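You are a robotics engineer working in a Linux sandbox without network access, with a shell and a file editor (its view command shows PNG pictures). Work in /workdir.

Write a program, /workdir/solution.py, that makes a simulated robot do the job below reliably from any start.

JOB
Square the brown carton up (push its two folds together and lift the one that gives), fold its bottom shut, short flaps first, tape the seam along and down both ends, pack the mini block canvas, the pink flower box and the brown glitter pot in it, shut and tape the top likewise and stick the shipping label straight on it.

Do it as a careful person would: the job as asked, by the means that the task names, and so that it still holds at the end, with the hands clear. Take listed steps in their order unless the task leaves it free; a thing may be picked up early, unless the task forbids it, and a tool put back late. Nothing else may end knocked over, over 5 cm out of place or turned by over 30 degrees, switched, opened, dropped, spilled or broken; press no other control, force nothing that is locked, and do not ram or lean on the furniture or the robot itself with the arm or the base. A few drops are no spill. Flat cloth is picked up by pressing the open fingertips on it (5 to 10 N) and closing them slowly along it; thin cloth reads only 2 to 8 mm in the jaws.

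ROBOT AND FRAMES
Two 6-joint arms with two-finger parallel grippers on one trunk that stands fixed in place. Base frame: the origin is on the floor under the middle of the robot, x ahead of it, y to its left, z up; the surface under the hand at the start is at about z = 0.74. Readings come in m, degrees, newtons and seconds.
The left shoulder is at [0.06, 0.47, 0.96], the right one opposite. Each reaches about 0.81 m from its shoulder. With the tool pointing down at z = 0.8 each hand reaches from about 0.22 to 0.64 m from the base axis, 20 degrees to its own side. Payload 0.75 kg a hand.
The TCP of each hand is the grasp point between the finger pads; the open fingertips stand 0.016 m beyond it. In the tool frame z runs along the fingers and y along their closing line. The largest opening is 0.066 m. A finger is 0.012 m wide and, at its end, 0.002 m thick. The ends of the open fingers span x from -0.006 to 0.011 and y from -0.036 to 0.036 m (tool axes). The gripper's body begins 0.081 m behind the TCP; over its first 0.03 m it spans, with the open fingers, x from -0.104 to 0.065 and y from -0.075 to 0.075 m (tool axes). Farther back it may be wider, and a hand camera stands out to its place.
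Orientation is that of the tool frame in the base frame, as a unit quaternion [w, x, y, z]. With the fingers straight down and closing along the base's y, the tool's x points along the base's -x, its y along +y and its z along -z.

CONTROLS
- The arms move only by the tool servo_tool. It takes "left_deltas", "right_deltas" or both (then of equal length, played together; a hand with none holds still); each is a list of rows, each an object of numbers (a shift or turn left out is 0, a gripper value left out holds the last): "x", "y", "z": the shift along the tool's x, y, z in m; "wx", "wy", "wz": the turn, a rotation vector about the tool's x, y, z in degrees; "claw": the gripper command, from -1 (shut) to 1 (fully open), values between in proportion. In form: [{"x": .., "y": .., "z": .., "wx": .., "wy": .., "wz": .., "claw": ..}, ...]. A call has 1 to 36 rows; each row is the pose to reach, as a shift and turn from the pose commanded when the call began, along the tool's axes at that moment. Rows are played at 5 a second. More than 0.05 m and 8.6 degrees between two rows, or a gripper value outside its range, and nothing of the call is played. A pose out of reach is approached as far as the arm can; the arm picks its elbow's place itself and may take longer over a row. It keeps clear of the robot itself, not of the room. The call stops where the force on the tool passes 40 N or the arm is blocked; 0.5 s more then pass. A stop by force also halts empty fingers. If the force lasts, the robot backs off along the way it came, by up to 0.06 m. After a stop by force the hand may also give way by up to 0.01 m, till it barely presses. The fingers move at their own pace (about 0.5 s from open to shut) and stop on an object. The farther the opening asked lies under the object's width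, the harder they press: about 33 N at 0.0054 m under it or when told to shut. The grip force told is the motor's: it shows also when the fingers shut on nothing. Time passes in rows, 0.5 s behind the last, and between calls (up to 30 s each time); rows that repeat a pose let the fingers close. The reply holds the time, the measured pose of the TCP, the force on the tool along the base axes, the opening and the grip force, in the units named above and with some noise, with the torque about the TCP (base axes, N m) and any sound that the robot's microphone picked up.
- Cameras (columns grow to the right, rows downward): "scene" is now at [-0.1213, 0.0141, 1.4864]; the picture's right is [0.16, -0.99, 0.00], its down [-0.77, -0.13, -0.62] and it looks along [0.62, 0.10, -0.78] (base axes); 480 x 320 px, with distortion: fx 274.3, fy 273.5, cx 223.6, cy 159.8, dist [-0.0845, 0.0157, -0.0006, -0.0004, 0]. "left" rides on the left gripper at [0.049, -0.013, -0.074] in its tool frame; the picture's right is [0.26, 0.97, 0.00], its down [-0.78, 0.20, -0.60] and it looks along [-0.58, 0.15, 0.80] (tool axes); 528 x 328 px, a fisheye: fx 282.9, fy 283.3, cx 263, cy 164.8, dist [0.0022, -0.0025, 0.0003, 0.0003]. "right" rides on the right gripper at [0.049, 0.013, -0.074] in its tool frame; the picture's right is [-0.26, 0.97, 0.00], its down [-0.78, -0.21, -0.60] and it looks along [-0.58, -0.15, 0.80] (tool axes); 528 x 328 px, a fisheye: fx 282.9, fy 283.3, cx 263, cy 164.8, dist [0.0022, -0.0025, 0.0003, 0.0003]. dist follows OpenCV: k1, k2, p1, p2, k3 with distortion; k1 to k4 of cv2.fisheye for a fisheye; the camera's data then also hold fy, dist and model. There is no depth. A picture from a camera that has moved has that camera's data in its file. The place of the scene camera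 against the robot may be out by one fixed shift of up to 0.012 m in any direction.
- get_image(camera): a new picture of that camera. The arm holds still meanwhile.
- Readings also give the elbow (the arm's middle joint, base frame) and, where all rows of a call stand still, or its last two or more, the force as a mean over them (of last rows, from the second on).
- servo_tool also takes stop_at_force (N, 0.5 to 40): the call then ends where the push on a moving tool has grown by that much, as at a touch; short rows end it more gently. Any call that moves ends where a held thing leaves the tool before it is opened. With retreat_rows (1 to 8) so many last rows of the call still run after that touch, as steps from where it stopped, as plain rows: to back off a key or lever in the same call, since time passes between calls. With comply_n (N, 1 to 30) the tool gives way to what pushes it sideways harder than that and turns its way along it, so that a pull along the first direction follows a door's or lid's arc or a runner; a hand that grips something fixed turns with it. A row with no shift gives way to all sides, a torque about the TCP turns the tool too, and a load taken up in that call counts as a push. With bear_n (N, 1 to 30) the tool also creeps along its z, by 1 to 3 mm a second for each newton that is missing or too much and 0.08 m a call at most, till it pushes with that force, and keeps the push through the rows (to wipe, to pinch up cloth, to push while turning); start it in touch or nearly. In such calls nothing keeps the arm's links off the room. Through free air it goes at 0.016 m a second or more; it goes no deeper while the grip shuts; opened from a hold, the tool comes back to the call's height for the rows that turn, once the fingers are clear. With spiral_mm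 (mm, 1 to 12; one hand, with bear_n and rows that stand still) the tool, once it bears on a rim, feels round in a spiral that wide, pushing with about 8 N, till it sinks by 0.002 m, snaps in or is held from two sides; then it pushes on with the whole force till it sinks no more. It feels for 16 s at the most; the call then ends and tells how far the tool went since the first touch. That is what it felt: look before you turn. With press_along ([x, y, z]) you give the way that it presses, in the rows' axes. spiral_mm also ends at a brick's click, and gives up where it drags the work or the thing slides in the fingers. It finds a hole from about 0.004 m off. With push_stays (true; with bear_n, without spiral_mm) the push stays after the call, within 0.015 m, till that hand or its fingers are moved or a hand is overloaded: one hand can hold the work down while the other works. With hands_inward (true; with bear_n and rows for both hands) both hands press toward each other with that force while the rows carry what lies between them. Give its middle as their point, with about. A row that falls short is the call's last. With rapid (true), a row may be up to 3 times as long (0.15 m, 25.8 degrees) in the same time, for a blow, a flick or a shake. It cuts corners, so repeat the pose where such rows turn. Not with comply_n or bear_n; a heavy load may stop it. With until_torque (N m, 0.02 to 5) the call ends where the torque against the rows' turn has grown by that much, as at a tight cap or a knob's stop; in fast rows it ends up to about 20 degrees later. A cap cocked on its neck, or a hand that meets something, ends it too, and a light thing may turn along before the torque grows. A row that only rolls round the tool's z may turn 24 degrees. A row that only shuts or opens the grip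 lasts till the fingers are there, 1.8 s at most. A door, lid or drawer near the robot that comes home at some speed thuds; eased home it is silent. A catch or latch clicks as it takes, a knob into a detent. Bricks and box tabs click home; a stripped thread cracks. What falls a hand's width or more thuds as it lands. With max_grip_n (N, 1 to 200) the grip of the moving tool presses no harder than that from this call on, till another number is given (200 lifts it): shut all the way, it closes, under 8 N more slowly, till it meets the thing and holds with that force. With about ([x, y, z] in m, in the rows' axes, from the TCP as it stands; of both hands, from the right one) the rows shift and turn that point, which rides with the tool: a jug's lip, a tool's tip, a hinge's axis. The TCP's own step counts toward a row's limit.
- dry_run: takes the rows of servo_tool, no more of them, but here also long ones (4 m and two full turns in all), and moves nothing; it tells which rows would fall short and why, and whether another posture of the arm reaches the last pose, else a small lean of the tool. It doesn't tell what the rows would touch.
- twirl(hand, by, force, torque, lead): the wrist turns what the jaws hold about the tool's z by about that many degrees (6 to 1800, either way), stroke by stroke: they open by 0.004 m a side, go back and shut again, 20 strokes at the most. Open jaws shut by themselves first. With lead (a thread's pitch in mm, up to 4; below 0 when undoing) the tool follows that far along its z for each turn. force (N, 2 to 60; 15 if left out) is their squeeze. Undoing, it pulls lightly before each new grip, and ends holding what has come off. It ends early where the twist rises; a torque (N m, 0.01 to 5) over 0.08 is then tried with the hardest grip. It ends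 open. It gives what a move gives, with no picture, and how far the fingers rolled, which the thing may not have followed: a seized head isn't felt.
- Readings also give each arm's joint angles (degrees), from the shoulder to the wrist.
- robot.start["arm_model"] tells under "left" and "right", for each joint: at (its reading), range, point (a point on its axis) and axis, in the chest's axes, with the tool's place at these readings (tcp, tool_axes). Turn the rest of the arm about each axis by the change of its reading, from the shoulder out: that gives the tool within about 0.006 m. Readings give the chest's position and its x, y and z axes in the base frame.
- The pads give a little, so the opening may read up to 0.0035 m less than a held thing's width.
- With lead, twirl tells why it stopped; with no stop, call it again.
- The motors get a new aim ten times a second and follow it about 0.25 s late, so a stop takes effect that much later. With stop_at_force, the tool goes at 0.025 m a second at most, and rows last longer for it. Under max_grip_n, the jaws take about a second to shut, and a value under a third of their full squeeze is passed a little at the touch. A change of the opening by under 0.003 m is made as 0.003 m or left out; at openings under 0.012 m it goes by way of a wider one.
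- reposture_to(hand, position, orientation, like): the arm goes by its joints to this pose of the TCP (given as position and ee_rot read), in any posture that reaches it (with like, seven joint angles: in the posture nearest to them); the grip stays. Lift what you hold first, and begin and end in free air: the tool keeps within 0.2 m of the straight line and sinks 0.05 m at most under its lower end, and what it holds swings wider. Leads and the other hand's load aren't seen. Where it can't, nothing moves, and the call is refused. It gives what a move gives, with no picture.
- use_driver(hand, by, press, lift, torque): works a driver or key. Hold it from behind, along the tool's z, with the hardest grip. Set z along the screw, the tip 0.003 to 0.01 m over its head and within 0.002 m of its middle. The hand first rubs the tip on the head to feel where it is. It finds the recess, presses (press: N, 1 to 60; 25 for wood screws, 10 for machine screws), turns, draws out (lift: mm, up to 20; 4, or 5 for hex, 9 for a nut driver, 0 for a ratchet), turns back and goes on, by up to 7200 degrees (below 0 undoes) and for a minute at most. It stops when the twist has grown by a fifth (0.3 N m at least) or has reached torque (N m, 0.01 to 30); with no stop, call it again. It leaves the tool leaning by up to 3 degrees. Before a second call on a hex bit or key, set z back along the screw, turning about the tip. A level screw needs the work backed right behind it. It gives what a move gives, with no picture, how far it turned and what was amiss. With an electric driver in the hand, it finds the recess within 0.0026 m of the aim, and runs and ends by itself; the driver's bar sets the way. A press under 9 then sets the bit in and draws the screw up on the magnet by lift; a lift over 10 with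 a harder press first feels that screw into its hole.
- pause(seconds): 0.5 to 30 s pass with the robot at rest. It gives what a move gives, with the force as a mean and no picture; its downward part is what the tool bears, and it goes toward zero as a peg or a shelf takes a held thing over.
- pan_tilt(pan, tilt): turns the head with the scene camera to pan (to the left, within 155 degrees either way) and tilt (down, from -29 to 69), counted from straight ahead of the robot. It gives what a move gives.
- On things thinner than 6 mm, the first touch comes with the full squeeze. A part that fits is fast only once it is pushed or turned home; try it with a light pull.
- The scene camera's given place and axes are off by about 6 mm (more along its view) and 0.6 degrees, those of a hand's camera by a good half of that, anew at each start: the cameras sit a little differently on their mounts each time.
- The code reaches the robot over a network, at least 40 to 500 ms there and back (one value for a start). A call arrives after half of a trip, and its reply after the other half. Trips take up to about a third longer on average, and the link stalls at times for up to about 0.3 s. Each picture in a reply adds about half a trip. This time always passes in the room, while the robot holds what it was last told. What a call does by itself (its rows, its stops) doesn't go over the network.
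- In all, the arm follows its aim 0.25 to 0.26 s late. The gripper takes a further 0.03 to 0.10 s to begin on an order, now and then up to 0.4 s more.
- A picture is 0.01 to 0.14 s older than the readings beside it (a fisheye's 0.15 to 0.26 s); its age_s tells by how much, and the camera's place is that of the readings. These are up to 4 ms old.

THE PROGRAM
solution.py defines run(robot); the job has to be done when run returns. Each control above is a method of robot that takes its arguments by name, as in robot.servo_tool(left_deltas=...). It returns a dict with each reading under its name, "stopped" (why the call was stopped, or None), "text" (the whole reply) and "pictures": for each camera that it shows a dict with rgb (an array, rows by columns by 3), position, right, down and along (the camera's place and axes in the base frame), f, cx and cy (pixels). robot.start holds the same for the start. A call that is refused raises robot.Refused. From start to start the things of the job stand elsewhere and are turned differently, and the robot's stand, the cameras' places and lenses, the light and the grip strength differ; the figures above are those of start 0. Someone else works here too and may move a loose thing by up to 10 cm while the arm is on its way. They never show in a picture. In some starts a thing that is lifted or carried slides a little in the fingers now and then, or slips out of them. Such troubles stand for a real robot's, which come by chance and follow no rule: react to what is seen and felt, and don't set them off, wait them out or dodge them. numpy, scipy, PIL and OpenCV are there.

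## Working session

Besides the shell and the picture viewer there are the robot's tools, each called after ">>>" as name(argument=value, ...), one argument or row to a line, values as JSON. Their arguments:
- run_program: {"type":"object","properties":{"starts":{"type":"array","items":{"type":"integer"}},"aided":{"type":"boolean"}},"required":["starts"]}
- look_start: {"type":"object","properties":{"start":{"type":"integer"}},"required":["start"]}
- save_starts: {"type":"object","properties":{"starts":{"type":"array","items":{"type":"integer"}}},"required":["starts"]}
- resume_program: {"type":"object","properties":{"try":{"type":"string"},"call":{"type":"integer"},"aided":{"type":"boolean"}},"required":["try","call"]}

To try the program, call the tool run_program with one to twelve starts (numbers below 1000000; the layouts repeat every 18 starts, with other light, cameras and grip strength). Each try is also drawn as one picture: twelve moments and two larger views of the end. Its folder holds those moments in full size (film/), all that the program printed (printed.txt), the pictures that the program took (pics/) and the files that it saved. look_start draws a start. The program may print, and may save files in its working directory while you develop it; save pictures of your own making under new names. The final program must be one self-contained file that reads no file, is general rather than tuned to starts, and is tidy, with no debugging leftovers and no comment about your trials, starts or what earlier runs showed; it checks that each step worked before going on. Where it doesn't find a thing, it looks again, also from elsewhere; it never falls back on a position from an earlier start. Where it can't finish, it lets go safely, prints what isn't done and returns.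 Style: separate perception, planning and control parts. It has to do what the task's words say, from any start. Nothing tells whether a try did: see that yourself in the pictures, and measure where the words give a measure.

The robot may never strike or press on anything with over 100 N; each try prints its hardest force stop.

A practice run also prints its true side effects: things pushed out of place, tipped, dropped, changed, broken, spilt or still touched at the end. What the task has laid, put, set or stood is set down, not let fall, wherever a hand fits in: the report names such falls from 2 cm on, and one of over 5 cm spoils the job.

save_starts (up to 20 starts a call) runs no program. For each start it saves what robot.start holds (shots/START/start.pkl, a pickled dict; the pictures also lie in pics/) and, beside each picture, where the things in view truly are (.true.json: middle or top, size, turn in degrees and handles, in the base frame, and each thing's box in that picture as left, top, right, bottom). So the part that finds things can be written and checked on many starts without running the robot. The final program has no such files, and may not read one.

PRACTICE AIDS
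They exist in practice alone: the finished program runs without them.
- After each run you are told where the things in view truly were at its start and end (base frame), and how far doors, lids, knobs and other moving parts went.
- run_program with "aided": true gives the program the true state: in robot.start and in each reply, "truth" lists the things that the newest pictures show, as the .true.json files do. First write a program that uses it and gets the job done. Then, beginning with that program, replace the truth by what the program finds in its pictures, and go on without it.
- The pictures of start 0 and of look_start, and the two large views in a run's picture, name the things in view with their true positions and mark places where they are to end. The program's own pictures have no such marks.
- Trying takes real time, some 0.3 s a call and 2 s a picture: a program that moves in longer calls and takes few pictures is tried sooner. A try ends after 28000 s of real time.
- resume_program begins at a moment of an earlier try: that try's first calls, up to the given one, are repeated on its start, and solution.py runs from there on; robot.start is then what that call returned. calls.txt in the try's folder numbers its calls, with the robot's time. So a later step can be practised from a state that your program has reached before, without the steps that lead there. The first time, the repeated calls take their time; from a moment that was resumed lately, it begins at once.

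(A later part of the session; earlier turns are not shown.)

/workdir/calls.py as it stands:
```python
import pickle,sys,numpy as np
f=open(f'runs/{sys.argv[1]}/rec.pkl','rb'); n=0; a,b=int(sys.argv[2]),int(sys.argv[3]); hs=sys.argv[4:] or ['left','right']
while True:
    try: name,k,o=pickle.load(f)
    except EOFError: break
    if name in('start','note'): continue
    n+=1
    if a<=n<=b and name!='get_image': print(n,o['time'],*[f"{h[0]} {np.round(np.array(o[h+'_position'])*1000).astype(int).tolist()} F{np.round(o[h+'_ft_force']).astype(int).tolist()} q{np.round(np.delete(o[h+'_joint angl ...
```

```bash
cd /workdir
cat src/job.py
```

```text
# ======================================================================================
# The job
# ======================================================================================

# Where each hand's camera looks at the flat carton from, and how the hand is rolled, to show the errors of all joints.
CALIBRATION_EYES = {
    "right": [((0.27, -0.40, 1.03), 60), ((0.25, -0.32, 0.98), -60), ((0.24, -0.16, 0.99), 60), ((0.48, -0.21, 1.0), 30),
              ((0.45, -0.15, 1.04), -30), ((0.33, -0.25, 1.1), 0), ((0.42, -0.45, 0.98), 0), ((0.46, -0.45, 0.93), -60)],
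    "left": [((0.32, 0.15, 0.99), -60), ((0.39, 0.09, 1.06), -60), ((0.23, 0.04, 1.0), -60), ((0.24, 0.01, 1.03), 60),
             ((0.34, 0.05, 1.0), 0), ((0.51, 0.10, 0.99), 30), ((0.42, 0.10, 0.95), -30), ((0.30, 0.10, 1.12), 90)]}
MIDDLE = vec(0.48, -0.15, TABLE)
TRIES = 5
MISHAPS = Trouble, ValueError, LookupError, cv2.error  # the latter come of pictures that show nothing to work on


class Worker:
    """Looks for things, and takes the hands along plans."""

    def __init__(self, robot):
        self.bot = Bot(robot)
        self.planner = Planner(self.bot.arms)
        self.table, self.head, self.things = {}, np.zeros(6), {}

    @property
    def carton(self):
        return self.things[CARTON]

    def note(self, name, thing):
        self.things[name] = thing
        self.planner.things[name] = thing.blocks()
        return thing

    def shot(self, camera):
        view = self.bot.picture(camera)
        if camera in HANDS:
            return Shot(view.on_arm(self.bot.arms[camera]), self.table[camera])
        arms = [self.planner.body(hand, self.bot.posture(hand), self.bot.gap(hand)) for hand in HANDS]
        return Shot(view.moved(self.head), self.table[camera], arms)

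    def spot(self, name, shot, span=0.12, turn=24):
        """The thing if the shot shows it, else None."""
        thing, score = locate(shot, self.things[name], span, turn)
        return self.note(name, thing) if score > 0.3 else None

    def find(self, name, span=0.12, turn=24):
        """Looks for a thing with the head, then with the hands out of the way, then with the hands' cameras."""
        if self.spot(name, self.shot("scene"), span, turn):
            return self.things[name]
        self.park()
        if self.spot(name, self.shot("scene"), max(span, 0.3), 90):
            return self.things[name]
        for hand, x in itertools.product(HANDS, (0.3, 0.45)):
            pose = looking(hand, vec(x, 0.3 * SIDE[hand] - 0.1, 1.12), at_height(self.things[name].p, TABLE))
            if hand in self.table and self.planner.worth([leg(**{hand: pose})]) > 0:
                self.go(hand, [pose])
                pale = [self.things[other] for other in (LEAFLET, LABEL) if other != name and other in self.planner.things]
                found = self.spot(name, self.shot(hand).without(pale), 0.25, 90)
                self.park(hand)
                if found:
                    return found
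        raise Trouble(f"the {name} is nowhere to be seen")

    def sure(self, thing, *rivals):
        """How far the head's picture shows a thing rather than any of its rivals."""
        shot = self.shot("scene").masked(thing.colour)
        return min(favours(shot, thing, rival) for rival in rivals)

    def recognise(self, *cartons):
        """Looks which of these the carton is like now."""
        shot = self.shot("scene")
        self.note(CARTON, max((locate(shot, carton, 0.12, 24) for carton in cartons), key=lambda found: found[1])[0])

    def back_off(self, hand, *offsets):
        """Shifts a hand as far as it reaches."""
        with contextlib.suppress(Trouble):
            self.bot.shift(hand, *offsets, step=0.015)

    def lift_out(self):
        """If the right hand reaches down into the carton, takes it straight up out of it."""
        aim, box = self.bot.aim("right"), self.carton.blocks()[0]
        if aim.R[2, 2] < -0.85 and box.distance(aim.p[None])[0] < 0:
            if not len(self.planner.load["right"]):
                self.bot.grip("right", OPEN)
            self.back_off("right", Z * (corners(box)[:, 2].max() + 0.06 - aim.p[2]))

    def let_go(self):
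        """Takes the empty hands off whatever they touch, and parks them."""
        hands = [hand for hand in HANDS if not len(self.planner.load[hand])]
        for hand in hands:
            if self.planner.clearance(hand, [self.bot.posture(hand)], OPEN) < 0.015:
                back = -self.bot.aim(hand).R[:, 2] * 0.03
                self.back_off(hand, back + Z * 0.005, back + Z * 0.06)
        self.park(*hands)

    def go(self, hand, poses):
        """Takes the hand round all things to the first of the poses, in a posture that suits the others too."""
        bot, planner = self.bot, self.planner
        end, gap = planner.track(hand, poses, bot.posture(hand)).joints[0], poses[0].gap
        other = planner.body(OTHER[hand], bot.posture(OTHER[hand]), OPEN)
        for _ in range(5 if bot.arms[hand].margin(end) > -2 else 0):
            why = bot.travel(hand, planner.route(hand, bot.posture(hand), end, OPEN if gap is None else gap, other), gap)
            if not why and np.abs(bot.readings(hand) + bot.arms[hand].offset - end).max() < 8:
                return
            bot.resync(hand)
            if not bot.now["stopped"] and planner.clearance(hand, [bot.posture(hand), end], OPEN) > 0.06:
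                with contextlib.suppress(Trouble):
                    bot.swing_to(hand, end)
        raise Trouble(f"the {hand} hand does not get to {np.round(poses[0].p, 2)}")

    def park(self, *hands):
        for hand in hands or HANDS:
            if np.linalg.norm(self.bot.aim(hand).p - HOME[hand].p) > 0.01:
                self.go(hand, [HOME[hand]])

    def approach(self, plan):
        for hand, poses in joined(plan).items():
            self.go(hand, poses)

    def follow(self, plan, **options):
        """Takes the hands through the legs of a plan."""
        for ways, pace in plan:
            why = self.bot.move(**ways, **pace, **options)
            if why:
                raise Trouble(f"a hand was stopped ({why})")

    def choose(self, options, make, ignore=()):
        """The plan for the best of the options."""
        value, arguments = self.planner.best(options, make, ignore)
        if value < -0.5:
            raise Trouble("the hands have no room or no reach for it")
        return arguments

    def begin(self, name, make):
        """Brings the hands to the start of the plan make(thing), and returns the plan unless the thing has moved meanwhile."""
        for _ in range(4):
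            old = self.find(name)
            self.approach(make(old))
            thing = self.spot(name, self.shot("scene")) or old
            if moved(old, thing) < 0.012:
                return make(thing)
            self.park()
        raise Trouble(f"the {name} keeps moving")


class Job(Worker):
    """The steps of the job; each ends with a check that it has worked."""

    def __init__(self, robot):
        super().__init__(robot)
        self.slip = self.gun_home = self.taken = self.label_skew = None
        self.failures, self.gape, self.drift, self.pry = 0, 0.0, 0.0, 0.0

    def attempt(self, step, *arguments):
        """Does a step, and again after a failure, from hands that are empty and clear."""
        for self.failures in range(TRIES):
            try:
                return step(*arguments)
            except MISHAPS as trouble:
                last = trouble
                self.recover()
        raise last

    @property
    def aside(self):
        """Once a step has failed twice, it is aimed a little to either side."""
        return (0, 0, 0.007, -0.007, 0)[self.failures]

    def recover(self):
        for action in (self.withdraw_gun, self.lift_out, self.put_item_back, self.let_go, self.put_gun_back, self.park,
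                       lambda: self.find(CARTON, 0.25, 56)):
            with contextlib.suppress(*MISHAPS):
                action()

    def look_round(self):
        """Finds the things on the table, and how the arms and the cameras are off."""
        self.bot.call("pan_tilt", pan=-10, tilt=48)
        self.planner.things["unseen"] = [Block.spanning((0.62, -1, 0), (1, 1, 1.0)), Block.spanning((0, -1, 0), (1, 1, 0.84))]
        self.park()
        self.table["scene"] = table_colour([self.bot.picture("scene")])
        self.things = {CARTON: Flat(MIDDLE, 90), GUN: Gun.lying(MIDDLE - Y * 0.33, 0),
                       LABEL: Label(at_height(MIDDLE + Y * 0.3, Label.FED), 0), LEAFLET: Leaflet(MIDDLE + X * 0.18, 0)}
        self.things.update({name: Item(MIDDLE + Y * 0.25, 0, name) for name in ITEMS})
        self.spot(LEAFLET, self.shot("scene"), 0.22, 32)
        self.calibrate()
        shot = self.shot("scene")
        self.spot(LEAFLET, shot)
        for name in (GUN, LABEL) + ITEMS:
            if not self.spot(name, shot, 0.3, 90 if name in ITEMS else 60):
                self.find(name, 0.4, 90)
        del self.planner.things["unseen"]

    def calibrate(self):
        for _ in range(3):
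            flat, views = self.find(CARTON, 0.26, 60), {hand: [] for hand in HANDS}
            for hand, eyes in CALIBRATION_EYES.items():
                for eye, roll in eyes:
                    pose = looking(hand, vec(*eye), flat.p, roll)
                    if self.planner.worth([leg(**{hand: pose})], ("unseen",)) > 0:
                        self.go(hand, [pose])
                        views[hand].append(self.bot.picture(hand))
                self.park(hand)
                self.table[hand] = table_colour(views[hand])
            scene = Shot(self.bot.picture("scene"), self.table["scene"])
            if moved(flat, self.find(CARTON)) < 0.005:
                arms, head, fit = calibrate(flat, scene, {hand: [Shot(v, self.table[hand]) for v in views[hand]] for hand in HANDS})
                if fit > 0.55:
                    self.bot.arms.update(arms)
                    self.head = head
                    return
        raise Trouble("the cameras' pictures do not agree")

    def make_room(self):
        """Moves items that are in the way, and slides the flat carton to where both hands get at its folds."""
        for _ in range(4):
            flat = self.find(CARTON)
            goal, room = clearing(self.planner, flat, [self.find(name, turn=90) for name in ITEMS])
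            blocking = [self.things[name] for name in ITEMS if leeway(self.things[name], *room) < 0.008]
            for item in sorted(blocking, key=lambda item: -item.p[1]):
                self.move_item("left", item.name, [(cost, p, yaw) for cost, p, yaw in OUT_OF_THE_WAY
                                                   if leeway(item._replace(p=p, yaw=yaw), *room) > 0.025])
            if moved(flat, goal) > 0.01:
                self.drag_carton(goal)
            elif not blocking:
                return

    def drag_carton(self, goal):
        """One hand hardly turns the carton as it slides it, so for a turn both take part if they can."""
        turn = abs(wrap(goal.yaw - self.carton.yaw))
        options = [(lean / 100 + 0.5 * (turn > 12), lean, {"right": 0.0}) for lean in (0, 6, 12)]
        if turn > 12 and isinstance(self.carton, Flat):
            options += [(0, 12, {"left": spot, "right": spot - 0.23}) for spot in (0.13, 0.155)]
        how = self.choose(options, lambda *how: dragging(self.carton, goal, *how), (CARTON, "table"))
        self.follow(self.begin(CARTON, lambda carton: dragging(carton, goal, *how))[1:])
        self.note(CARTON, goal)
        self.park()
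        self.find(CARTON)

    def take_item(self, hand, name, how_for):
        """Grips an item; how_for(item) tells how, and that is returned."""
        for _ in range(4):
            old = self.find(name, turn=90)
            how = how_for(old)
            self.approach(picking(hand, old, *how))
            item = self.spot(name, self.shot(hand), 0.035, 12)
            if item and moved(old, item) < 0.02:
                self.follow(picking(hand, item, *how)[1:])
                self.bot.grip(hand, 0.0, 7, 8)
                if self.holds(hand, item):
                    grasp = grasp_of(item, *how)._replace(gap=None)
                    self.taken = hand, item, grasp
                    self.planner.load[hand] = (corners(item.blocks()[0]) - grasp.p) @ grasp.R
                    del self.planner.things[name]
                    return how
                self.release(hand)
            self.park(hand)
        raise Trouble(f"the {hand} hand gets no hold of the {name}")

    def holds(self, hand, item):
        return abs(self.bot.gap(hand) + 0.002 - item.size[1]) < 0.007

    def release(self, hand, rise=0.07):
        self.taken, self.planner.load[hand] = None, np.zeros((0, 3))
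        self.bot.grip(hand, OPEN, 4)
        self.bot.shift(hand, Z * rise, step=0.018)

    def put_item_back(self):
        """If a hand was stopped with an item, sets that down where it was taken."""
        if self.taken:
            hand, item, grasp = self.taken
            if self.bot.gap(hand) > 0.02:
                self.go(hand, [shifted(grasp, Z * 0.048)])
                self.follow([leg(**{hand: grasp}, step=0.012, hold=2)])
            self.note(item.name, item)
            self.release(hand)

    def move_item(self, hand, name, places):
        goals = []

        def how_for(item):
            value, (goal, *how) = moving(self.planner, hand, item, places)
            if value < -0.5:
                raise Trouble(f"the {hand} hand has no room or no reach for the {name}")
            goals.append(goal)
            return how

        how = self.take_item(hand, name, how_for)
        self.follow(carrying(hand, self.things[name], goals[-1], *how))
        self.note(name, goals[-1])
        self.release(hand)
        self.park(hand)

    def square(self):
        """Squares the carton up. After a failure it is first pressed flat again, and the right fold is met higher or lower."""
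        if self.failures:
            self.gape = max(self.gape, 0.0022 * (self.carton.angle > 0))
            self.drag_carton(Flat(at_height(self.carton.p + Y * 0.03 * sin(self.carton.angle), TABLE), self.carton.yaw))
        self.make_room()
        gape = self.gape + (0, 0.0007, -0.0007, 0.002, 0)[self.failures]
        options = [(abs(spot) * 3 + k / 10, spot, SQUARING_GOAL + by)
                   for spot in (0, 0.02, -0.02, 0.035, -0.035) for k, by in enumerate((ZERO, Y * 0.015, -Y * 0.012, -X * 0.015))]
        spot, goal = self.choose(options, lambda *how: squaring(self.carton, *how), ("table", CARTON))
        plan, flat = self.begin(CARTON, lambda flat: squaring(flat, spot, goal, gape=gape)), self.carton
        try:
            self.follow(plan[:1])
            lifts = [self.feel_table(hand, plan[1].ways[hand][0]) for hand in HANDS]
            self.open_up(flat, squaring(flat, spot, goal, lifts, gape)[2:])
            self.note(CARTON, Carton.opened(goal, 90, 88))
< truncated lines 308-428 >
...ight")
            self.planner.load["right"] = np.zeros((0, 3))
        else:
            held = Gun.held(*slip)
            self.bot.bear("right", Gun.WEIGHT, held.at(Gun.CENTRE), held.at(Gun.ROLLER))
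            self.planner.load["right"] = np.vstack([block.points(0.03) for block in held.blocks()])
            self.planner.things.pop(GUN, None)

    def look_at_gun(self):
        """Looks how the gun lies in the hand."""
        self.carry_gun(gun_slip(self.shot("scene"), self.bot.where("right"), self.slip))

    def has_gun(self, shot):
        """Whether the gun lies in the hand so that it can be worked with."""
        return self.slip[1] < 8 and seated(shot, self.bot.where("right"))

    def take_gun(self):
        for _ in range(5):
            old = self.find(GUN, turn=60)
            self.approach(taking_gun(old))
            gun = self.spot(GUN, self.shot("right"), 0.035, 12)
            if gun and moved(old, gun) < 0.02:
                self.gun_home = self.gun_home or gun
                gun = gun.nudged(gun.R[:, 0] * ((old.p - gun.p) @ gun.R[:, 0] / 2 + 0.003))
                self.follow(taking_gun(gun)[1:])
                self.bot.shift("right", Z * np.clip((self.bot.now["right_ft_force"][2] - 8) / 2500, 0, 0.003))
                self.bot.grip("right", 0.0, 4)
                self.carry_gun(np.zeros(3))
                stopped = self.bot.shift("right", Z * 0.035, step=0.012, hold=1)
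                self.look_at_gun()
                if not stopped and self.slip[0] < 0.009 and self.has_gun(self.shot("right")):
                    return
                self.lay_gun(gun)
            self.park("right")
        raise Trouble("the right hand gets no hold of the tape gun")

    def lay_gun(self, place):
        if self.bot.gap("right") > 0.01:
            self.approach(laying_down(place, *self.slip))
            self.look_at_gun()
            plan = laying_down(place, *self.slip)
            self.follow(plan[:2])
            self.carry_gun(None)
            self.follow(plan[2:], despite=SPRINGING)
            self.note(GUN, place)
        self.carry_gun(None)
        self.note(GUN, self.things[GUN])
        self.bot.grip("right", 0.053, 3)
        self.back_off("right", Z * 0.1)

    def withdraw_gun(self):
        """If the hand was stopped with the gun at the carton, takes it off so far that the tape tears; the other hand holds on."""
        if self.slip is not None:
            s, z = self.roller()
            if abs(s) < END + 0.04 and -0.08 < z < 0.03:
                if not self.bot.push["left"].any():
                    with contextlib.suppress(Trouble):
                        self.follow(pressing_corner(self.carton))
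                out = self.carton.along * np.sign(s)
                for by in (out * 0.03 * (z < 0), Z * (max(0.0, -z) + 0.06), Z * 0.03 - out * 0.13):
                    self.back_off("right", by)

    def put_gun_back(self):
        """Lays the gun where it lay; while the carton has yet to be turned over, no nearer to it than leaves room for that."""
        if self.slip is None:
            return
        aside = np.clip(self.gun_home.p[1] + 0.5, 0, 0.08) if self.carton.up == "bottom" else 0.0
        place = self.gun_home.nudged((0, -aside, 0))
        for _ in range(3):
            if self.slip is not None:
                self.lay_gun(place)
            self.park("right")
            gun = self.find(GUN, turn=60)
            if apart(gun.p, place.p) < 0.03 and abs(wrap(gun.yaw - place.yaw)) < 18:
                return
            self.take_gun()
        raise Trouble("the tape gun is not back in its place")

    def roll(self, places, step=0.006):
        """Takes the gun's roller through places; returns what was heard meanwhile."""
        self.bot.listen()
        aimed = self.carton._replace(p=self.carton.at(0, -self.drift, 0))
        self.follow([leg(right=[rolling(aimed, Gun.held(*self.slip, self.pry), *place) for place in places], step=step, turn=4, hold=2)])
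        return self.bot.listen()

    def gun_at(self, pose):
        return Gun.held(*self.slip, self.pry).placed(pose.p, pose.R)

    def roller(self):
        """How far along the seam and above the lid the gun's roller is, going by the arm's readings."""
        p = self.gun_at(self.bot.where("right")).at(Gun.ROLLER) - self.carton.at(0, 0, LID)
        return p @ self.carton.along, p[2]

    def steer(self):
        """Looks how far across the seam the roller is from where it is aimed, to allow for that from now on."""
        shot = self.shot("right")
        if self.roller()[1] > 0 and not self.has_gun(shot):
            raise Trouble("the tape gun has slipped in the hand")
        aimed = (self.gun_at(self.bot.aim("right")).at(Gun.ROLLER) - self.carton.p) @ np.cross(self.carton.along, Z)
        seen = off_seam(shot, self.carton, self.gun_at(self.bot.where("right")))
        self.drift += np.clip(seen - aimed - self.drift, -0.012, 0.012)

    def roll_up(self):
        """Presses the roller on the right end until tape is heard to come off, and rolls up step by step.

        Where the gun gives, the hand follows up to keep its push.
        """
        heard = ""
        for way in ("touch", "insist", "climb"):
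            for s, *rest in TAPE_WAY[way]:
                if way != "insist" or "rip" not in heard:
                    heard += self.roll([(s + np.clip(ROLLED + self.roller()[0] - 0.008, 0, 0.008), *rest)])
        return heard

    def roll_down(self):
        """Rolls down the left end step by step. Where the gun pries the jaws, the hand rolls against it to keep its push.

        That is done again until tape is heard to come off all the way, and from lower if the roller hung on the edge.
        """
        options = [(0, 18), (0.1, 22), (0.3, 26), (0.5, 30), (0.8, 34)]
        way = descent(*self.choose(options, lambda tilt: taping(self.carton, self.slip, tilt), (CARTON,)))
        top = 0.0
        for again in range(4):
            if again:
                self.roll([(way[0][0], self.roller()[1], *way[0][2:])])
            places = [(s, min(z, top), *rest) for s, z, *rest in way]
            self.roll(places[:3])
            heard = ""
            for place in places[3:]:
                self.pry = np.clip(self.pry + np.clip((ROLLED - self.roller()[0]) / 0.0016, -2, 6), 0, MOST_PRY)
                heard += self.roll([place])
            if self.roller()[1] > -0.033:
                top = places[2][1] - 0.007
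            elif again and "rip" in heard:
                return
            self.steer()

    def lay_tape(self):
        """Rolls tape up the right end, along the seam and down the left end, while the left hand holds the carton."""
        if not self.stayed(self.carton):
            raise Trouble("the carton has moved under the hand")
        self.approach(taping(self.carton, self.slip))
        self.pry = self.drift = 0.0
        self.roll(TAPE_WAY["hover"], 0.015)
        self.look_at_gun()
        self.steer()
        self.roll(TAPE_WAY["come"], 0.015)
        heard = self.roll_up()
        if (self.bot.where("right").p - self.bot.aim("right").p) @ self.carton.along > 0.025:
            raise Trouble("the carton gives way to the tape gun")
        if "rip" not in heard + self.roll(TAPE_WAY["mount"]):
            raise Trouble("the tape does not stick")
        self.bot.shift("left", Z * 0.03 + self.carton.along * 0.015, step=0.01)
        self.follow([leg(left=holding_corner(self.carton, 0.03))])
        for place in TAPE_WAY["cross"]:
            self.steer()
            self.roll([place])
        self.look_at_gun()
        self.follow(pressing_corner(self.carton))
        self.steer()
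        self.roll(TAPE_WAY["round"])
        self.roll_down()
        self.cut_tape()
        self.back_off("left", Z * 0.025 + self.carton.along * 0.02)
        self.park("left")

    def cut_tape(self):
        """Raises the gun's handle until its blade is heard to cut, and takes the gun away."""
        with contextlib.suppress(Trouble):
            for place in TAPE_WAY["cut"]:
                if "snap" in self.roll([place]):
                    break
        self.pry = self.drift = 0.0
        self.roll(TAPE_WAY["leave"], 0.015)

    def is_taped(self):
        """Whether the flaps stay shut, and tape shows all along the seam and on both ends."""
        carton, across = self.find(CARTON), np.cross(self.carton.along, Z)
        shot = self.shot("scene")
        found = [taped(shot, np.array([carton.at(s, 0, LID) for s in np.linspace(-0.1, 0.1, 11)]), across)]
        for hand in HANDS:
            options = [(abs(far - 0.14) + abs(high - 0.06), far, high) for far in (0.14, 0.11, 0.17) for high in (0.06, 0.1, 0.14)]
            self.approach(at_tails(carton, hand, *self.choose(options, lambda *how: at_tails(carton, hand, *how))))
            tail = np.array([carton.at(SIDE[hand] * END, 0, LID - z) for z in np.arange(0.012, 0.08, 0.006)])
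            found.append(taped(self.shot(hand), tail, across))
            self.park(hand)
        length = 7 if self.failures < 2 else 5
        return found[0].min() > 0.2 and all(tail[:2].min() > 0.35 and tail[:length].min() > 0.13 for tail in found[1:])

    def tape(self):
        self.straighten(TAPING)
        self.hold_shut()
        self.take_gun()
        self.lay_tape()
        self.put_gun_back()
        if not self.is_taped():
            raise Trouble("the tape is not all on")

    def is_packed(self, name):
        """Whether the right hand's camera sees an item in the carton."""
        carton = self.find(CARTON)
        self.approach(over_opening(carton))
        shown = area_inside(self.shot("right"), carton, self.things[name].colour)
        self.park("right")
        return shown > 0.0018

    def free_item(self, name):
        """If the left hand has no room at an item, moves its nearest neighbour away; and takes it off the carton's place."""
        item, things = self.find(name, turn=90), self.planner.things
        if self.planner.best(grasp_options(item), lambda *how: picking("left", item, *how), (name,))[0] < 0.1:
            neighbours = [other for other in (CARTON, *ITEMS) if other != name and other in things]
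            nearest = min(neighbours, key=lambda other: nearness(item.blocks(), things[other]))
            if nearest == CARTON:
                self.shift_carton("top", away_from(item))
            else:
                self.move_item("left", nearest, OUT_OF_THE_WAY)
        if nearness(item.blocks(), WORK_ROOM) < 0:
            self.move_item("left", name, OUT_OF_THE_WAY)

    def pack(self, name):
        """The left hand passes an item on by way of the table, and the right one sets it into the carton."""
        def how_for(item):
            turn = 15 - item.yaw if item.round else 180 * round((15 - item.yaw) / 180)
            return self.choose([(0, turn, STOWING_LEAN)], lambda *how: picking("right", item, *how), ITEMS)

        if self.failures:
            if self.is_packed(name):
                self.planner.things.pop(name, None)
                return
            self.free_item(name)
        self.straighten(PACKING)
        for other in ITEMS:
            if other != name and other in self.planner.things and nearness(self.find(other, turn=90).blocks(), RELAY_ROOM) < 0:
                self.move_item("left", other, OUT_OF_THE_WAY)
        self.move_item("left", name, relays(self.planner, self.things[name]))
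        self.take_item("right", name, how_for)
        start = self.bot.aim("right")
        self.follow([leg(right=shifted(start, Z * 0.04), step=0.012),
                     leg(right=start._replace(p=at_height(start.p, self.carton.p[2] + LEGS + 0.06)))])
        plan = stowing(self.find(CARTON), self.things[name], self.aside)
        self.follow(plan)
        self.release("right", (plan[0].ways["right"][0].p - self.bot.aim("right").p)[2])
        if not self.is_packed(name):
            raise Trouble(f"the {name} is not seen in the carton")

    def grip_label(self, skew):
        """Grips the label's free end; less far in if the jaws have caught the feeder's edge as well."""
        self.follow(self.begin(LABEL, lambda label: taking_label(label, skew))[1:2])
        for bite in LABEL_BITES:
            self.follow(taking_label(self.things[LABEL], skew, bite)[2:3], despite=SPRINGING)
            self.bot.grip("left", 0.0, 4)
            if self.bot.gap("left") < 0.0022:
                return self.things[LABEL]
            self.bot.grip("left", 0.018)
        raise Trouble("the jaws do not get the label alone")

    def take_label(self):
        self.straighten(LABELLING)
        label = self.find(LABEL)
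        skew, = self.choose([(k / 10, -7.5 * k) for k in range(6)], lambda skew: taking_label(label, skew), (LABEL,))
        label = self.grip_label(skew)
        self.follow(taking_label(label, skew)[3:], despite=SPRINGING)
        if locate(self.shot("scene"), label, 0.02, 8)[1] > 0.3:
            raise Trouble("the label is still on its feeder")
        self.label_skew, hand = skew, self.bot.aim("left")
        self.planner.load["left"] = np.array([heading(label.yaw) * far + heading(label.yaw + 90) * side - Z * sag for side in (-0.04, 0.04)
                                              for far, sag in ((0.05, 0.03), (0.1, 0.0), (0.08, 0.07))]) @ hand.R

    def stick_label(self):
        if self.label_skew is not None:
            plan = self.begin(CARTON, lambda carton: labelling(label_on(carton), self.label_skew))
            self.label_skew, self.planner.load["left"] = None, np.zeros((0, 3))
            self.follow(plan, despite=SPRINGING)
        self.park()
        carton = self.find(CARTON)
        self.note(LABEL, label_on(carton))
        label = self.spot(LABEL, self.shot("scene"), 0.04, 20)
        if not label or abs(wrap(label.yaw - carton.yaw)) > 6:
            raise Trouble("the label is not seen straight on the carton")

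    def steps(self):
        """Each step: what it is called, its method and its arguments."""
        def shutting(end):
            return [(f"fold the short {end} flaps", self.fold_short_flaps), (f"fold the long {end} flaps", self.fold_long_flaps),
                    (f"tape the {end}", self.tape)]

        return [("find the things", self.look_round), ("square the carton up", self.square),
                ("stand it bottom up", self.turn_up, "bottom"), *shutting("bottom"), ("turn it over", self.turn_up, "top"),
                *((f"pack the {name}", self.pack, name) for name in ITEMS), *shutting("top"),
                ("take the label", self.take_label), ("stick the label on", self.stick_label)]


def run(robot):
    job = Job(robot)
    steps = job.steps()
    for k, (_, *step) in enumerate(steps):
        try:
            job.attempt(*step)
        except MISHAPS as trouble:
            print(f"Stopped, because {trouble}. Not done: " + ", ".join(words for words, *_ in steps[k:]) + ".")
            return
    print("The job is done.")
```

```bash
cd /workdir && sed -n 75,165p runs/123_start144/log.txt | sed 's/  */ /g; s/\. / /g; s/\.\]/]/g; s/\[ /[/g; s/0\.0/.0/g; s/0\.\([1-9]\)/.\1/g' | cut -c1-130
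```

```text
 see n=231 pe gun [.534 -.461] -7 s.71 err[-3 4 0] 0
 see n=233 pe gun* [.536 -.461] -7 s.62 err[-1 4 0] 0
 gun slip [-3 -0 0] 0 true lean -0 [1 -5 -1]
 gun slip [-4 -0 0] 0 true lean -0 [1 -4 -1]
 see n=249 pe gun [.54 -.457] -10 s.70 err[-3 5 0] 0
 see n=251 pe gun* [.541 -.457] -9 s.60 err[-2 5 0] 1
 gun slip [-5 -0 -0] 0 true lean 0 [-1 -5 -2]
 gun slip [-4 0 0] 0 true lean 0 [-1 -4 -2]
 see n=267 pe gun [.545 -.458] -9 s.69 err[-2 4 0] 0
 see n=269 pe gun* [.546 -.457] -9 s.57 err[-1 5 0] 0
 gun slip [-4 -0 0] 0 true lean 0 [1 -4 -2]
 gun slip [-4 -0 0] 0 true lean 1 [1 -4 -2]
 see n=285 pe gun [.551 -.453] -13 s.69 err[-3 5 0] -1
 see n=287 pe gun* [.553 -.453] -13 s.58 err[-1 5 0] -1
 gun slip [-3 0 0] 0 true lean 0 [1 -4 -1]
 gun slip [-2 0 0] 0 true lean 1 [2 -4 -1]
TROUBLE n=302 t=538 the right hand gets no hold of the tape gun
 see n=305 carton [.398 -.196] 110 s.77 err[-1 2 -1] 1 tilt0 bBf=53 bw=92 fBf=53 lBf=95 lw=88 rBf=97
 recovered n=305
 see n=306 carton [.398 -.195] 110 s.77 err[-1 3 -1] 1 tilt0 bBf=53 bw=92 fBf=53 lBf=95 lw=88 rBf=97
 see n=307 carton [.398 -.195] 110 s.77 err[-1 3 -1] 1 tilt0 bBf=53 bw=92 fBf=53 lBf=95 lw=88 rBf=97
 see n=309 carton [.399 -.195] 110 s.72 err[-1 3 -1] 1 tilt0 bBf=53 bw=92 fBf=53 lBf=95 lw=88 rBf=97
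 see n=313 pe gun [.555 -.454] -14 s.70
 see n=315 pe gun* [.556 -.454] -14 s.61 err[-1 5 0] -1
 gun slip [-2 0 0] 0 true lean 1 [1 -4 -2]
 see n=323 carton [.399 -.194] 110 s.65 err[-1 4 -1] 1 tilt0 bBf=90 bw=92 fBf=90 lBf=95 lw=88 rBf=97
 roll [-.085 .035 70 ] -> [-83 2 39] [1 -0 1] 
 gun slip [-3 1 0] 0 true lean 1 [-0 4 -5]
 roll steer -> [n5 d3] []
 TP box [400 -198 876] yaw109.7 up[-0 0] roller [-78 9 38] tilt72 |d|96 
 roll [-.15 -.053 77 0 0 -.003 -6 ] -> [-149 -5 -50] [-2 -2 -1] 
 roll [-.126 -.053 77 0 0 -.003 -6 ] -> [-126 -7 -52] [-7 -6 -7] 
 roll [-.126 -.053 77 6 0 -.003 -6 ] -> [-121 -4 -51] [-7 -11 -5] rip
 roll [-.126 -.05 77 6 1.5 -.003 -6 ] -> [-120 -4 -49] [1 -6 -9] 
 roll [-.126 -.042 77 6 1.5 -.003 -6 ] -> [-118 -3 -41] [5 -3 -12] 
 roll [-.126 -.03 77 6 1.5 -.003 -4 ] -> [-118 -1 -28] [3 -1 -12] rip
 roll [-.126 -.018 77 6 1.5 -.003 -2 ] -> [-118 -2 -15] [4 -2 -11] rip
 TP box [400 -197 876] yaw109.6 up[-0 0] roller [-121 6 -17] tilt78 |d|95 
 roll [-.062 .012 68 2 -7 .004] -> [-58 1 13] [-4 -7 2] rip, rip
 roll steer -> [n8 d8] []
 TP box [400 -198 876] yaw109.7 up[-0 -0] roller [-54 7 11] tilt70 |d|95 
 roll [.02 .012 60 2 -7 ] -> [26 -7 13] [-3 -10 2] rip, rip, rip
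 roll steer -> [n-0 d8] []
 TP box [399 -198 876] yaw109.0 up[0 0] roller [29 -2 10] tilt62 |d|95 
 roll [.085 .012 50 2 -6 ] -> [91 -7 12] [-1 -13 0] rip, rip
 gun slip [-5 1 -1] 8 true lean 0 [1 4 -6]
 roll steer -> [n-0 d8] []
 TP box [399 -198 876] yaw109.0 up[0 0] roller [92 -2 10] tilt52 |d|95 
 roll [.138 .01 40 1 ] -> [143 -10 9] [-3 -21 -8] g-1p0 rip
 choose .32 [22] 0s
 roll [.126 -.018 22 -5 0 .004] -> [132 -9 -20] [-2 8 -8] g2p0 rip
 TP box [399 -198 876] yaw109.2 up[0 0] roller [131 -6 -24] tilt25 |d|95 
 roll [.126 -.018 22 -5 0 .004] -> [132 -10 -20] [-1 8 -7] g2p0 
 roll [.126 -.021 22 -5 0 .004] -> [129 -11 -24] [-2 15 -4] g6p0 rip
 roll [.126 -.029 22 -5 0 .004] -> [129 -10 -27] [-3 9 1] g6p0 
 roll [.126 -.037 22 -5 0 .004] -> [129 -11 -34] [-2 7 -0] g6p0 
 roll [.126 -.045 22 -5 0 .004] -> [129 -11 -44] [-4 -5 -0] g6p0 rip
 roll [.126 -.052 22 -5 0 .004] -> [128 -11 -51] [-4 -9 -2] g6p0 
 TP box [399 -198 876] yaw109.2 up[0 0] roller [130 -8 -58] tilt25 |d|95 
 roll steer -> [n-3 d1] []
 TP box [399 -198 876] yaw109.2 up[0 0] roller [130 -8 -58] tilt25 |d|95 
 roll [.14 -.051 26 0 0 .003] -> [137 3 -48] [-3 -24 -4] g6p0 
 roll [.126 -.018 22 -5 0 .004] -> [128 0 -19] [-3 -5 -8] g6p0 rip
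 TP box [400 -198 876] yaw109.5 up[-0 0] roller [130 3 -27] tilt26 |d|96 
 roll [.126 -.018 22 -5 0 .004] -> [128 -0 -19] [-3 -6 -6] g6p0 
 roll [.126 -.021 22 -5 0 .004] -> [128 -1 -20] [-1 14 -2] g6p0 
 roll [.126 -.029 22 -5 0 .004] -> [127 -1 -28] [-2 9 -0] g6p0 
 roll [.126 -.037 22 -5 0 .004] -> [127 -1 -35] [-1 9 -0] g6p0 rip
 roll [.126 -.045 22 -5 0 .004] -> [127 -1 -43] [-2 8 0] g6p0 
 roll [.126 -.052 22 -5 0 .004] -> [127 -1 -49] [-2 7 0] g6p0 
 TP box [400 -198 876] yaw109.5 up[-0 0] roller [130 0 -58] tilt26 |d|95 
 roll [.126 -.052 36 -7 0 .005] -> [120 -2 -48] [0 30 -6] g10p0 
 roll [.126 -.05 44 -7 0 .005] -> [117 -1 -46] [1 27 -5] g14p0 
 roll [.126 -.048 50 -7 0 .005] -> [118 -2 -45] [-1 25 -6] g14p0 snap
 TP box [400 -198 876] yaw109.5 up[-0 0] roller [133 -0 -56] tilt54 |d|95 
 roll [-.12 .06 65 ] -> [-119 1 61] [8 9 1] 
 gun slip [-4 1 -2] 0 true lean 2 [2 -7 -2]
 !! call 392 STOP short
 !! call 394 STOP short
 !! call 396 STOP short
 !! call 398 STOP short
TROUBLE n=399 t=703 the right hand does not get to [.32 -.5 1.02]
 !! call 400 STOP short
 !! call 402 STOP short
 !! call 404 STOP short
 !! call 406 STOP short
 !! call 408 STOP short
 !! call 410 STOP short
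 !! call 412 STOP short
 !! call 414 STOP short
 !! call 416 STOP short
```

```bash
cd /workdir && sed -n 306,430p src/job.py
```

```text
            self.open_up(flat, squaring(flat, spot, goal, lifts, gape)[2:])
            self.note(CARTON, Carton.opened(goal, 90, 88))
        finally:
            self.let_go()
            self.recognise(flat, *(Carton.opened(goal, 90, angle) for angle in range(15, 101, 8)))
        if self.carton.angle < 68:
            raise Trouble("the carton does not stay square")

    def open_up(self, flat, plan):
        try:
            self.follow(plan[:3], despite=STRAINING)
            if self.sure(Carton.opened(flat.fold, flat.yaw, 30), tilted(flat, 12), flat) < 0.1:
                raise Trouble("the right fold does not give")
            self.follow(plan[3:], despite=STRAINING)
        except Trouble:
            self.back_off("left", Z * 0.005, heading(flat.yaw) * 0.04 + Z * 0.05)
            self.follow(unhooking(self.bot.aim("right"), flat.yaw), despite=SPRINGING)
            raise

    def feel_table(self, hand, pose):
        """How much higher than reckoned the table is for a hand that should just touch it in this pose."""
        self.follow([leg(**{hand: shifted(pose, Z * 0.01)}, step=0.012, hold=2)])
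        force = self.bot.now[hand + "_ft_force"][2]
        for z in np.arange(0.006, -0.012, -0.002):
            self.follow([leg(**{hand: shifted(pose, Z * z)}, hold=1)])
            rise = self.bot.now[hand + "_ft_force"][2] - max(force, 3)
            if rise > 7:
                return max(self.bot.where(hand).p[2] - pose.p[2], z + rise / 4500)
        raise Trouble(f"the {hand} hand does not feel the table")

    def shift_carton(self, up, site, least=-0.5):
        """Lifts the carton by its ends and sets it down at a site, with that side up; not if that is worth less than least."""
        carton = self.find(CARTON)
        value, (goal, *how) = best_hug(self.planner, carton, up, site)
        if value < least:
            return False
        plan = self.begin(CARTON, lambda carton: hugging(carton, goal, *how))
        try:
            self.follow(plan)
            self.note(CARTON, goal)
        finally:
            self.let_go()
            self.recognise(goal, carton._replace(angle=90))
        return True

    def turn_over(self):
        """Gives the carton a quarter turn; if the hands hardly reach for that, they first bring it to a better place."""
        up = NEXT_UP[self.carton.up]
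        site = LYING if up == "front" else FOLDING
        if self.shift_carton(up, site, 0.2):
            return
        if up == "front":
            self.shift_carton("bottom", FOLDING)
        elif apart(self.carton.p, LYING_SPOT) > 0.04:
            self.drag_carton(Carton.resting(LYING_SPOT, 92, self.carton.up, self.carton.angle, self.carton.flaps))
        if not self.shift_carton(up, site):
            raise Trouble("the hands have no room or no reach to turn the carton over")

    def turn_up(self, up):
        for _ in range(5):
            if self.carton.up != up:
                self.turn_over()
        if self.carton.up != up:
            raise Trouble("the carton does not turn over")

    def straighten(self, site):
        """Brings the carton to a site, unless it is near there and the hands reach all of the site's plans where it is."""
        carton = self.find(CARTON)
        if min(apart(carton.p, place) for place in site.places) > 0.04 or suitability(self.planner, carton, site) < 0.35:
            self.shift_carton(carton.up, site)

    def stayed(self, carton):
        """Whether the carton is still where it was, as it is if its flaps gave way to the hands."""
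        return moved(carton, self.find(CARTON)) < 0.03

    def short_flaps(self):
        return dict(zip(HANDS, self.carton.flaps[self.carton.upper, "short"]))

    def note_short_flap(self, side, angle):
        return self.note(CARTON, self.carton.folded("short", *{**self.short_flaps(), side: angle}.values()))

    def fold_short_flaps(self):
        """Pushes each short flap in and creases it, unless that has been done."""
        self.straighten(FOLDING)
        for side in HANDS:
            if self.short_flaps()[side] < 50:
                self.follow(self.begin(CARTON, lambda carton: folding_short(carton, side)), despite=SPRINGING)
                if not self.stayed(self.note_short_flap(side, 45)):
                    self.note_short_flap(side, 0)
                    raise Trouble(f"the {side} short flap does not give")
                self.note_short_flap(side, 55)
        self.park("left")
        for side in reversed(HANDS):
            if self.short_flaps()[side] < 90:
                self.follow(self.begin(CARTON, lambda carton: creasing(carton, SIDE[side]))[1:], despite=SPRINGING)
                self.note_short_flap(side, 96)
        self.park()
        carton, shot = self.find(CARTON), self.shot("scene")
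        angles = [short_flap_angle(shot, carton, SIDE[side]) for side in HANDS]
        if min(angles) < 85 and self.failures < 2:
            self.note(CARTON, carton.folded("short", *angles))
            raise Trouble("a short flap does not stay folded")

    def fold_long_flaps(self):
        self.straighten(TAPING)
        self.follow(self.begin(CARTON, folding_long)[1:], despite=SPRINGING)
        carton = self.note(CARTON, self.carton.folded("long", 48, 48))
        self.park()
        if not self.stayed(carton) or self.sure(self.carton, self.carton.folded("long", 0, 48), self.carton.folded("long", 0, 0)) < 0:
            self.note(CARTON, self.carton.folded("long", 0, 0))
            raise Trouble("the long flaps are not folded in")

    def hold_shut(self):
        self.follow(self.begin(CARTON, pressing_shut))
        if self.bot.where("left").p[2] - self.bot.aim("left").p[2] > 0.01:
            raise Trouble("the long flaps do not go down")
        self.note(CARTON, self.carton.folded("long", 90, 90))

    def carry_gun(self, slip):
        """Takes note of how the gun has slipped in the right hand, or with None that it has left it."""
        self.slip = slip
        if slip is None:
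            self.bot.bear("right")
            self.planner.load["right"] = np.zeros((0, 3))
        else:
```

```bash
cd /workdir && grep -n "def seated" -A14 src/sight.py; grep -n "def likeness" -B2 -A26 src/sight.py | head -70; sed -n 166,190p runs/123_start144/log.txt | cut -c1-130; python3 calls.py 123_start144 386 400 right | cut -c1-230
```

```text
306:def seated(shot, hand):
307-    """Whether the picture of a hand with this pose shows the gun's handle deep enough between its fingers."""
308-    tail = np.array(list(itertools.product(np.linspace(-0.095, -0.085, 5), np.linspace(-0.029, -0.024, 5), [0.004])))
309-    return sample(shot.like("red"), shot.view.project(Gun.held().placed(hand.p, hand.R).at(tail))[None]).mean() > 0.5
310-
311-
312-def sharpest_edge(shot, line, direction, offsets, sign):
313-    """At which of the offsets from a line of points the picture gets lighter (sign 1) or changes at all (0) most sharply."""
314-    colours = np.log(sample(shot.rgb, shot.view.project(line[:, None] + np.outer(offsets, direction)), 0) + 20)
315-    change = colours[:, 4:] - colours[:, :-4]
316-    change = change.mean(2) if sign else np.linalg.norm(change, axis=2) + 2 * np.abs(change[..., 0] - change[..., 2])
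317-    first = (change > np.minimum(0.25, 0.6 * change.max(1))[:, None]).argmax(1)
318-    near = np.abs(np.arange(change.shape[1]) - first[:, None] - 2) < 4
319-    return np.median(offsets[2:-2][(change * near).argmax(1)])
320-
   !! call 418 STOP short
   see n=420 carton [ 0.398 -0.195] 110 s0.85 err[-1.  3. -1.] 1 tilt0 bBf=90 bw=92 fBf=90 lBf=95 lw=88 rw=88
   recovered n=420
   see n=421 carton [ 0.398 -0.195] 110 s0.85 err[-1.  3. -1.] 1 tilt0 bBf=90 bw=92 fBf=90 lBf=95 lw=88 rw=88
   see n=422 carton [ 0.398 -0.195] 110 s0.85 err[-1.  3. -1.] 1 tilt0 bBf=90 bw=92 fBf=90 lBf=95 lw=88 rw=88
   see n=424 carton [ 0.4   -0.195] 109 s0.80 err[ 0.  4. -1.] -0 tilt0 bBf=90 bw=92 fBf=90 lBf=95 lw=88 rw=88
   see n=428 pe gun [ 0.532 -0.493] -8 s0.64 err[-3.  5.  0.] -0
   !! call 429 STOP short
   see n=432 pe gun* [ 0.534 -0.493] -8 s0.55 err[-1.  5.  0.] -0
   gun slip [ 6. -0.  1.] 0 true lean -0 [ 7. -3.  3.]
   see n=440 carton [ 0.399 -0.194] 109 s0.69 err[-0.  4. -1.] -0 tilt0 bBf=90 bw=92 fBf=90 lBf=95 lw=88 rw=88
   roll [-0.085  0.035 70.   ] -> [-82.   1.  34.] [-1. -1. -2.]  
   gun slip [ 6. -0.  1.] 0 true lean -0 [ 5.  5. -1.]
   roll steer -> [n-3 d-3] []
   TP  box [ 400. -198.  876.] yaw109.5 up[-0.  0.] roller [-79.   3.  35.] tilt72 |d|95  
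   roll [-0.15  -0.053 77.     0.     0.    -0.003 -6.   ] -> [-148.    2.  -54.] [2. 1. 2.]  
   roll [-0.126 -0.053 77.     0.     0.    -0.003 -6.   ] -> [-127.   -1.  -56.] [-6. -6. -6.]  
   roll [-0.126 -0.053 77.     6.     0.    -0.003 -6.   ] -> [-113.    3.  -54.] [ -6. -11.  -8.]   rip
   roll [-0.121 -0.05  77.     6.     1.5   -0.003 -6.   ] -> [-108.    5.  -50.] [ -3. -10.  -8.]  
   roll [-0.118 -0.042 77.     6.     1.5   -0.003 -6.   ] -> [-107.    4.  -44.] [  4.  -6. -11.]  
   roll [-0.118 -0.03  77.     6.     1.5   -0.003 -4.   ] -> [-106.    6.  -31.] [  2.  -2. -11.]   rip
   roll [-0.118 -0.018 77.     6.     1.5   -0.003 -2.   ] -> [-106.    8.  -18.] [  4.  -2. -12.]   rip
   TP  box [ 400. -198.  876.] yaw109.8 up[-0. -0.] roller [-121.   11.  -18.] tilt74 |d|95  
   roll [-0.062  0.012 68.     2.    -7.     0.004] -> [-59.   9.  10.] [-2. -8.  2.]  
   roll steer -> [n8 d1] []
386 673.2 r [480 -527 774] F[1 2 0] q[-9 24 128 159 6 -166] g22 
387 674.9 r [478 -528 759] F[-10 1 16] q[-9 27 128 164 8 -172] g22 
388 676.3 r [479 -530 759] F[-6 -1 11] q[-9 27 128 166 8 -173] g53 
389 681.1 r [489 -527 860] F[1 -2 -7] q[-7 11 128 167 -6 -175] g53 
390 683.5 r [345 -493 1008] F[9 -1 1] q[-1 -28 130 173 -55 -176] g53 
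391 684.3 r [326 -492 1017] F[6 0 4] q[0 -31 130 173 -60 -176] g53 
392 687.0 r [438 -564 1162] F[-6 1 -4] q[-14 -31 129 172 -5 -176] g53 
393 688.9 r [328 -495 1019] F[8 0 2] q[-1 -31 130 173 -59 -176] g53 
394 691.7 r [441 -558 1156] F[-5 0 -4] q[-13 -30 129 172 -6 -176] g53 
395 693.5 r [327 -493 1018] F[8 -1 2] q[0 -31 130 173 -59 -176] g53 
396 696.3 r [441 -560 1159] F[-6 2 -2] q[-13 -30 129 172 -5 -176] g53 
397 698.1 r [328 -494 1019] F[7 0 2] q[-1 -31 130 173 -59 -176] g53 
398 700.9 r [440 -558 1158] F[-6 2 -4] q[-13 -30 129 172 -6 -176] g53 
399 702.8 r [324 -493 1017] F[5 -1 0] q[0 -31 130 173 -60 -176] g53 
400 705.6 r [440 -563 1159] F[-5 2 -3] q[-13 -30 129 171 -5 -176] g53 
```

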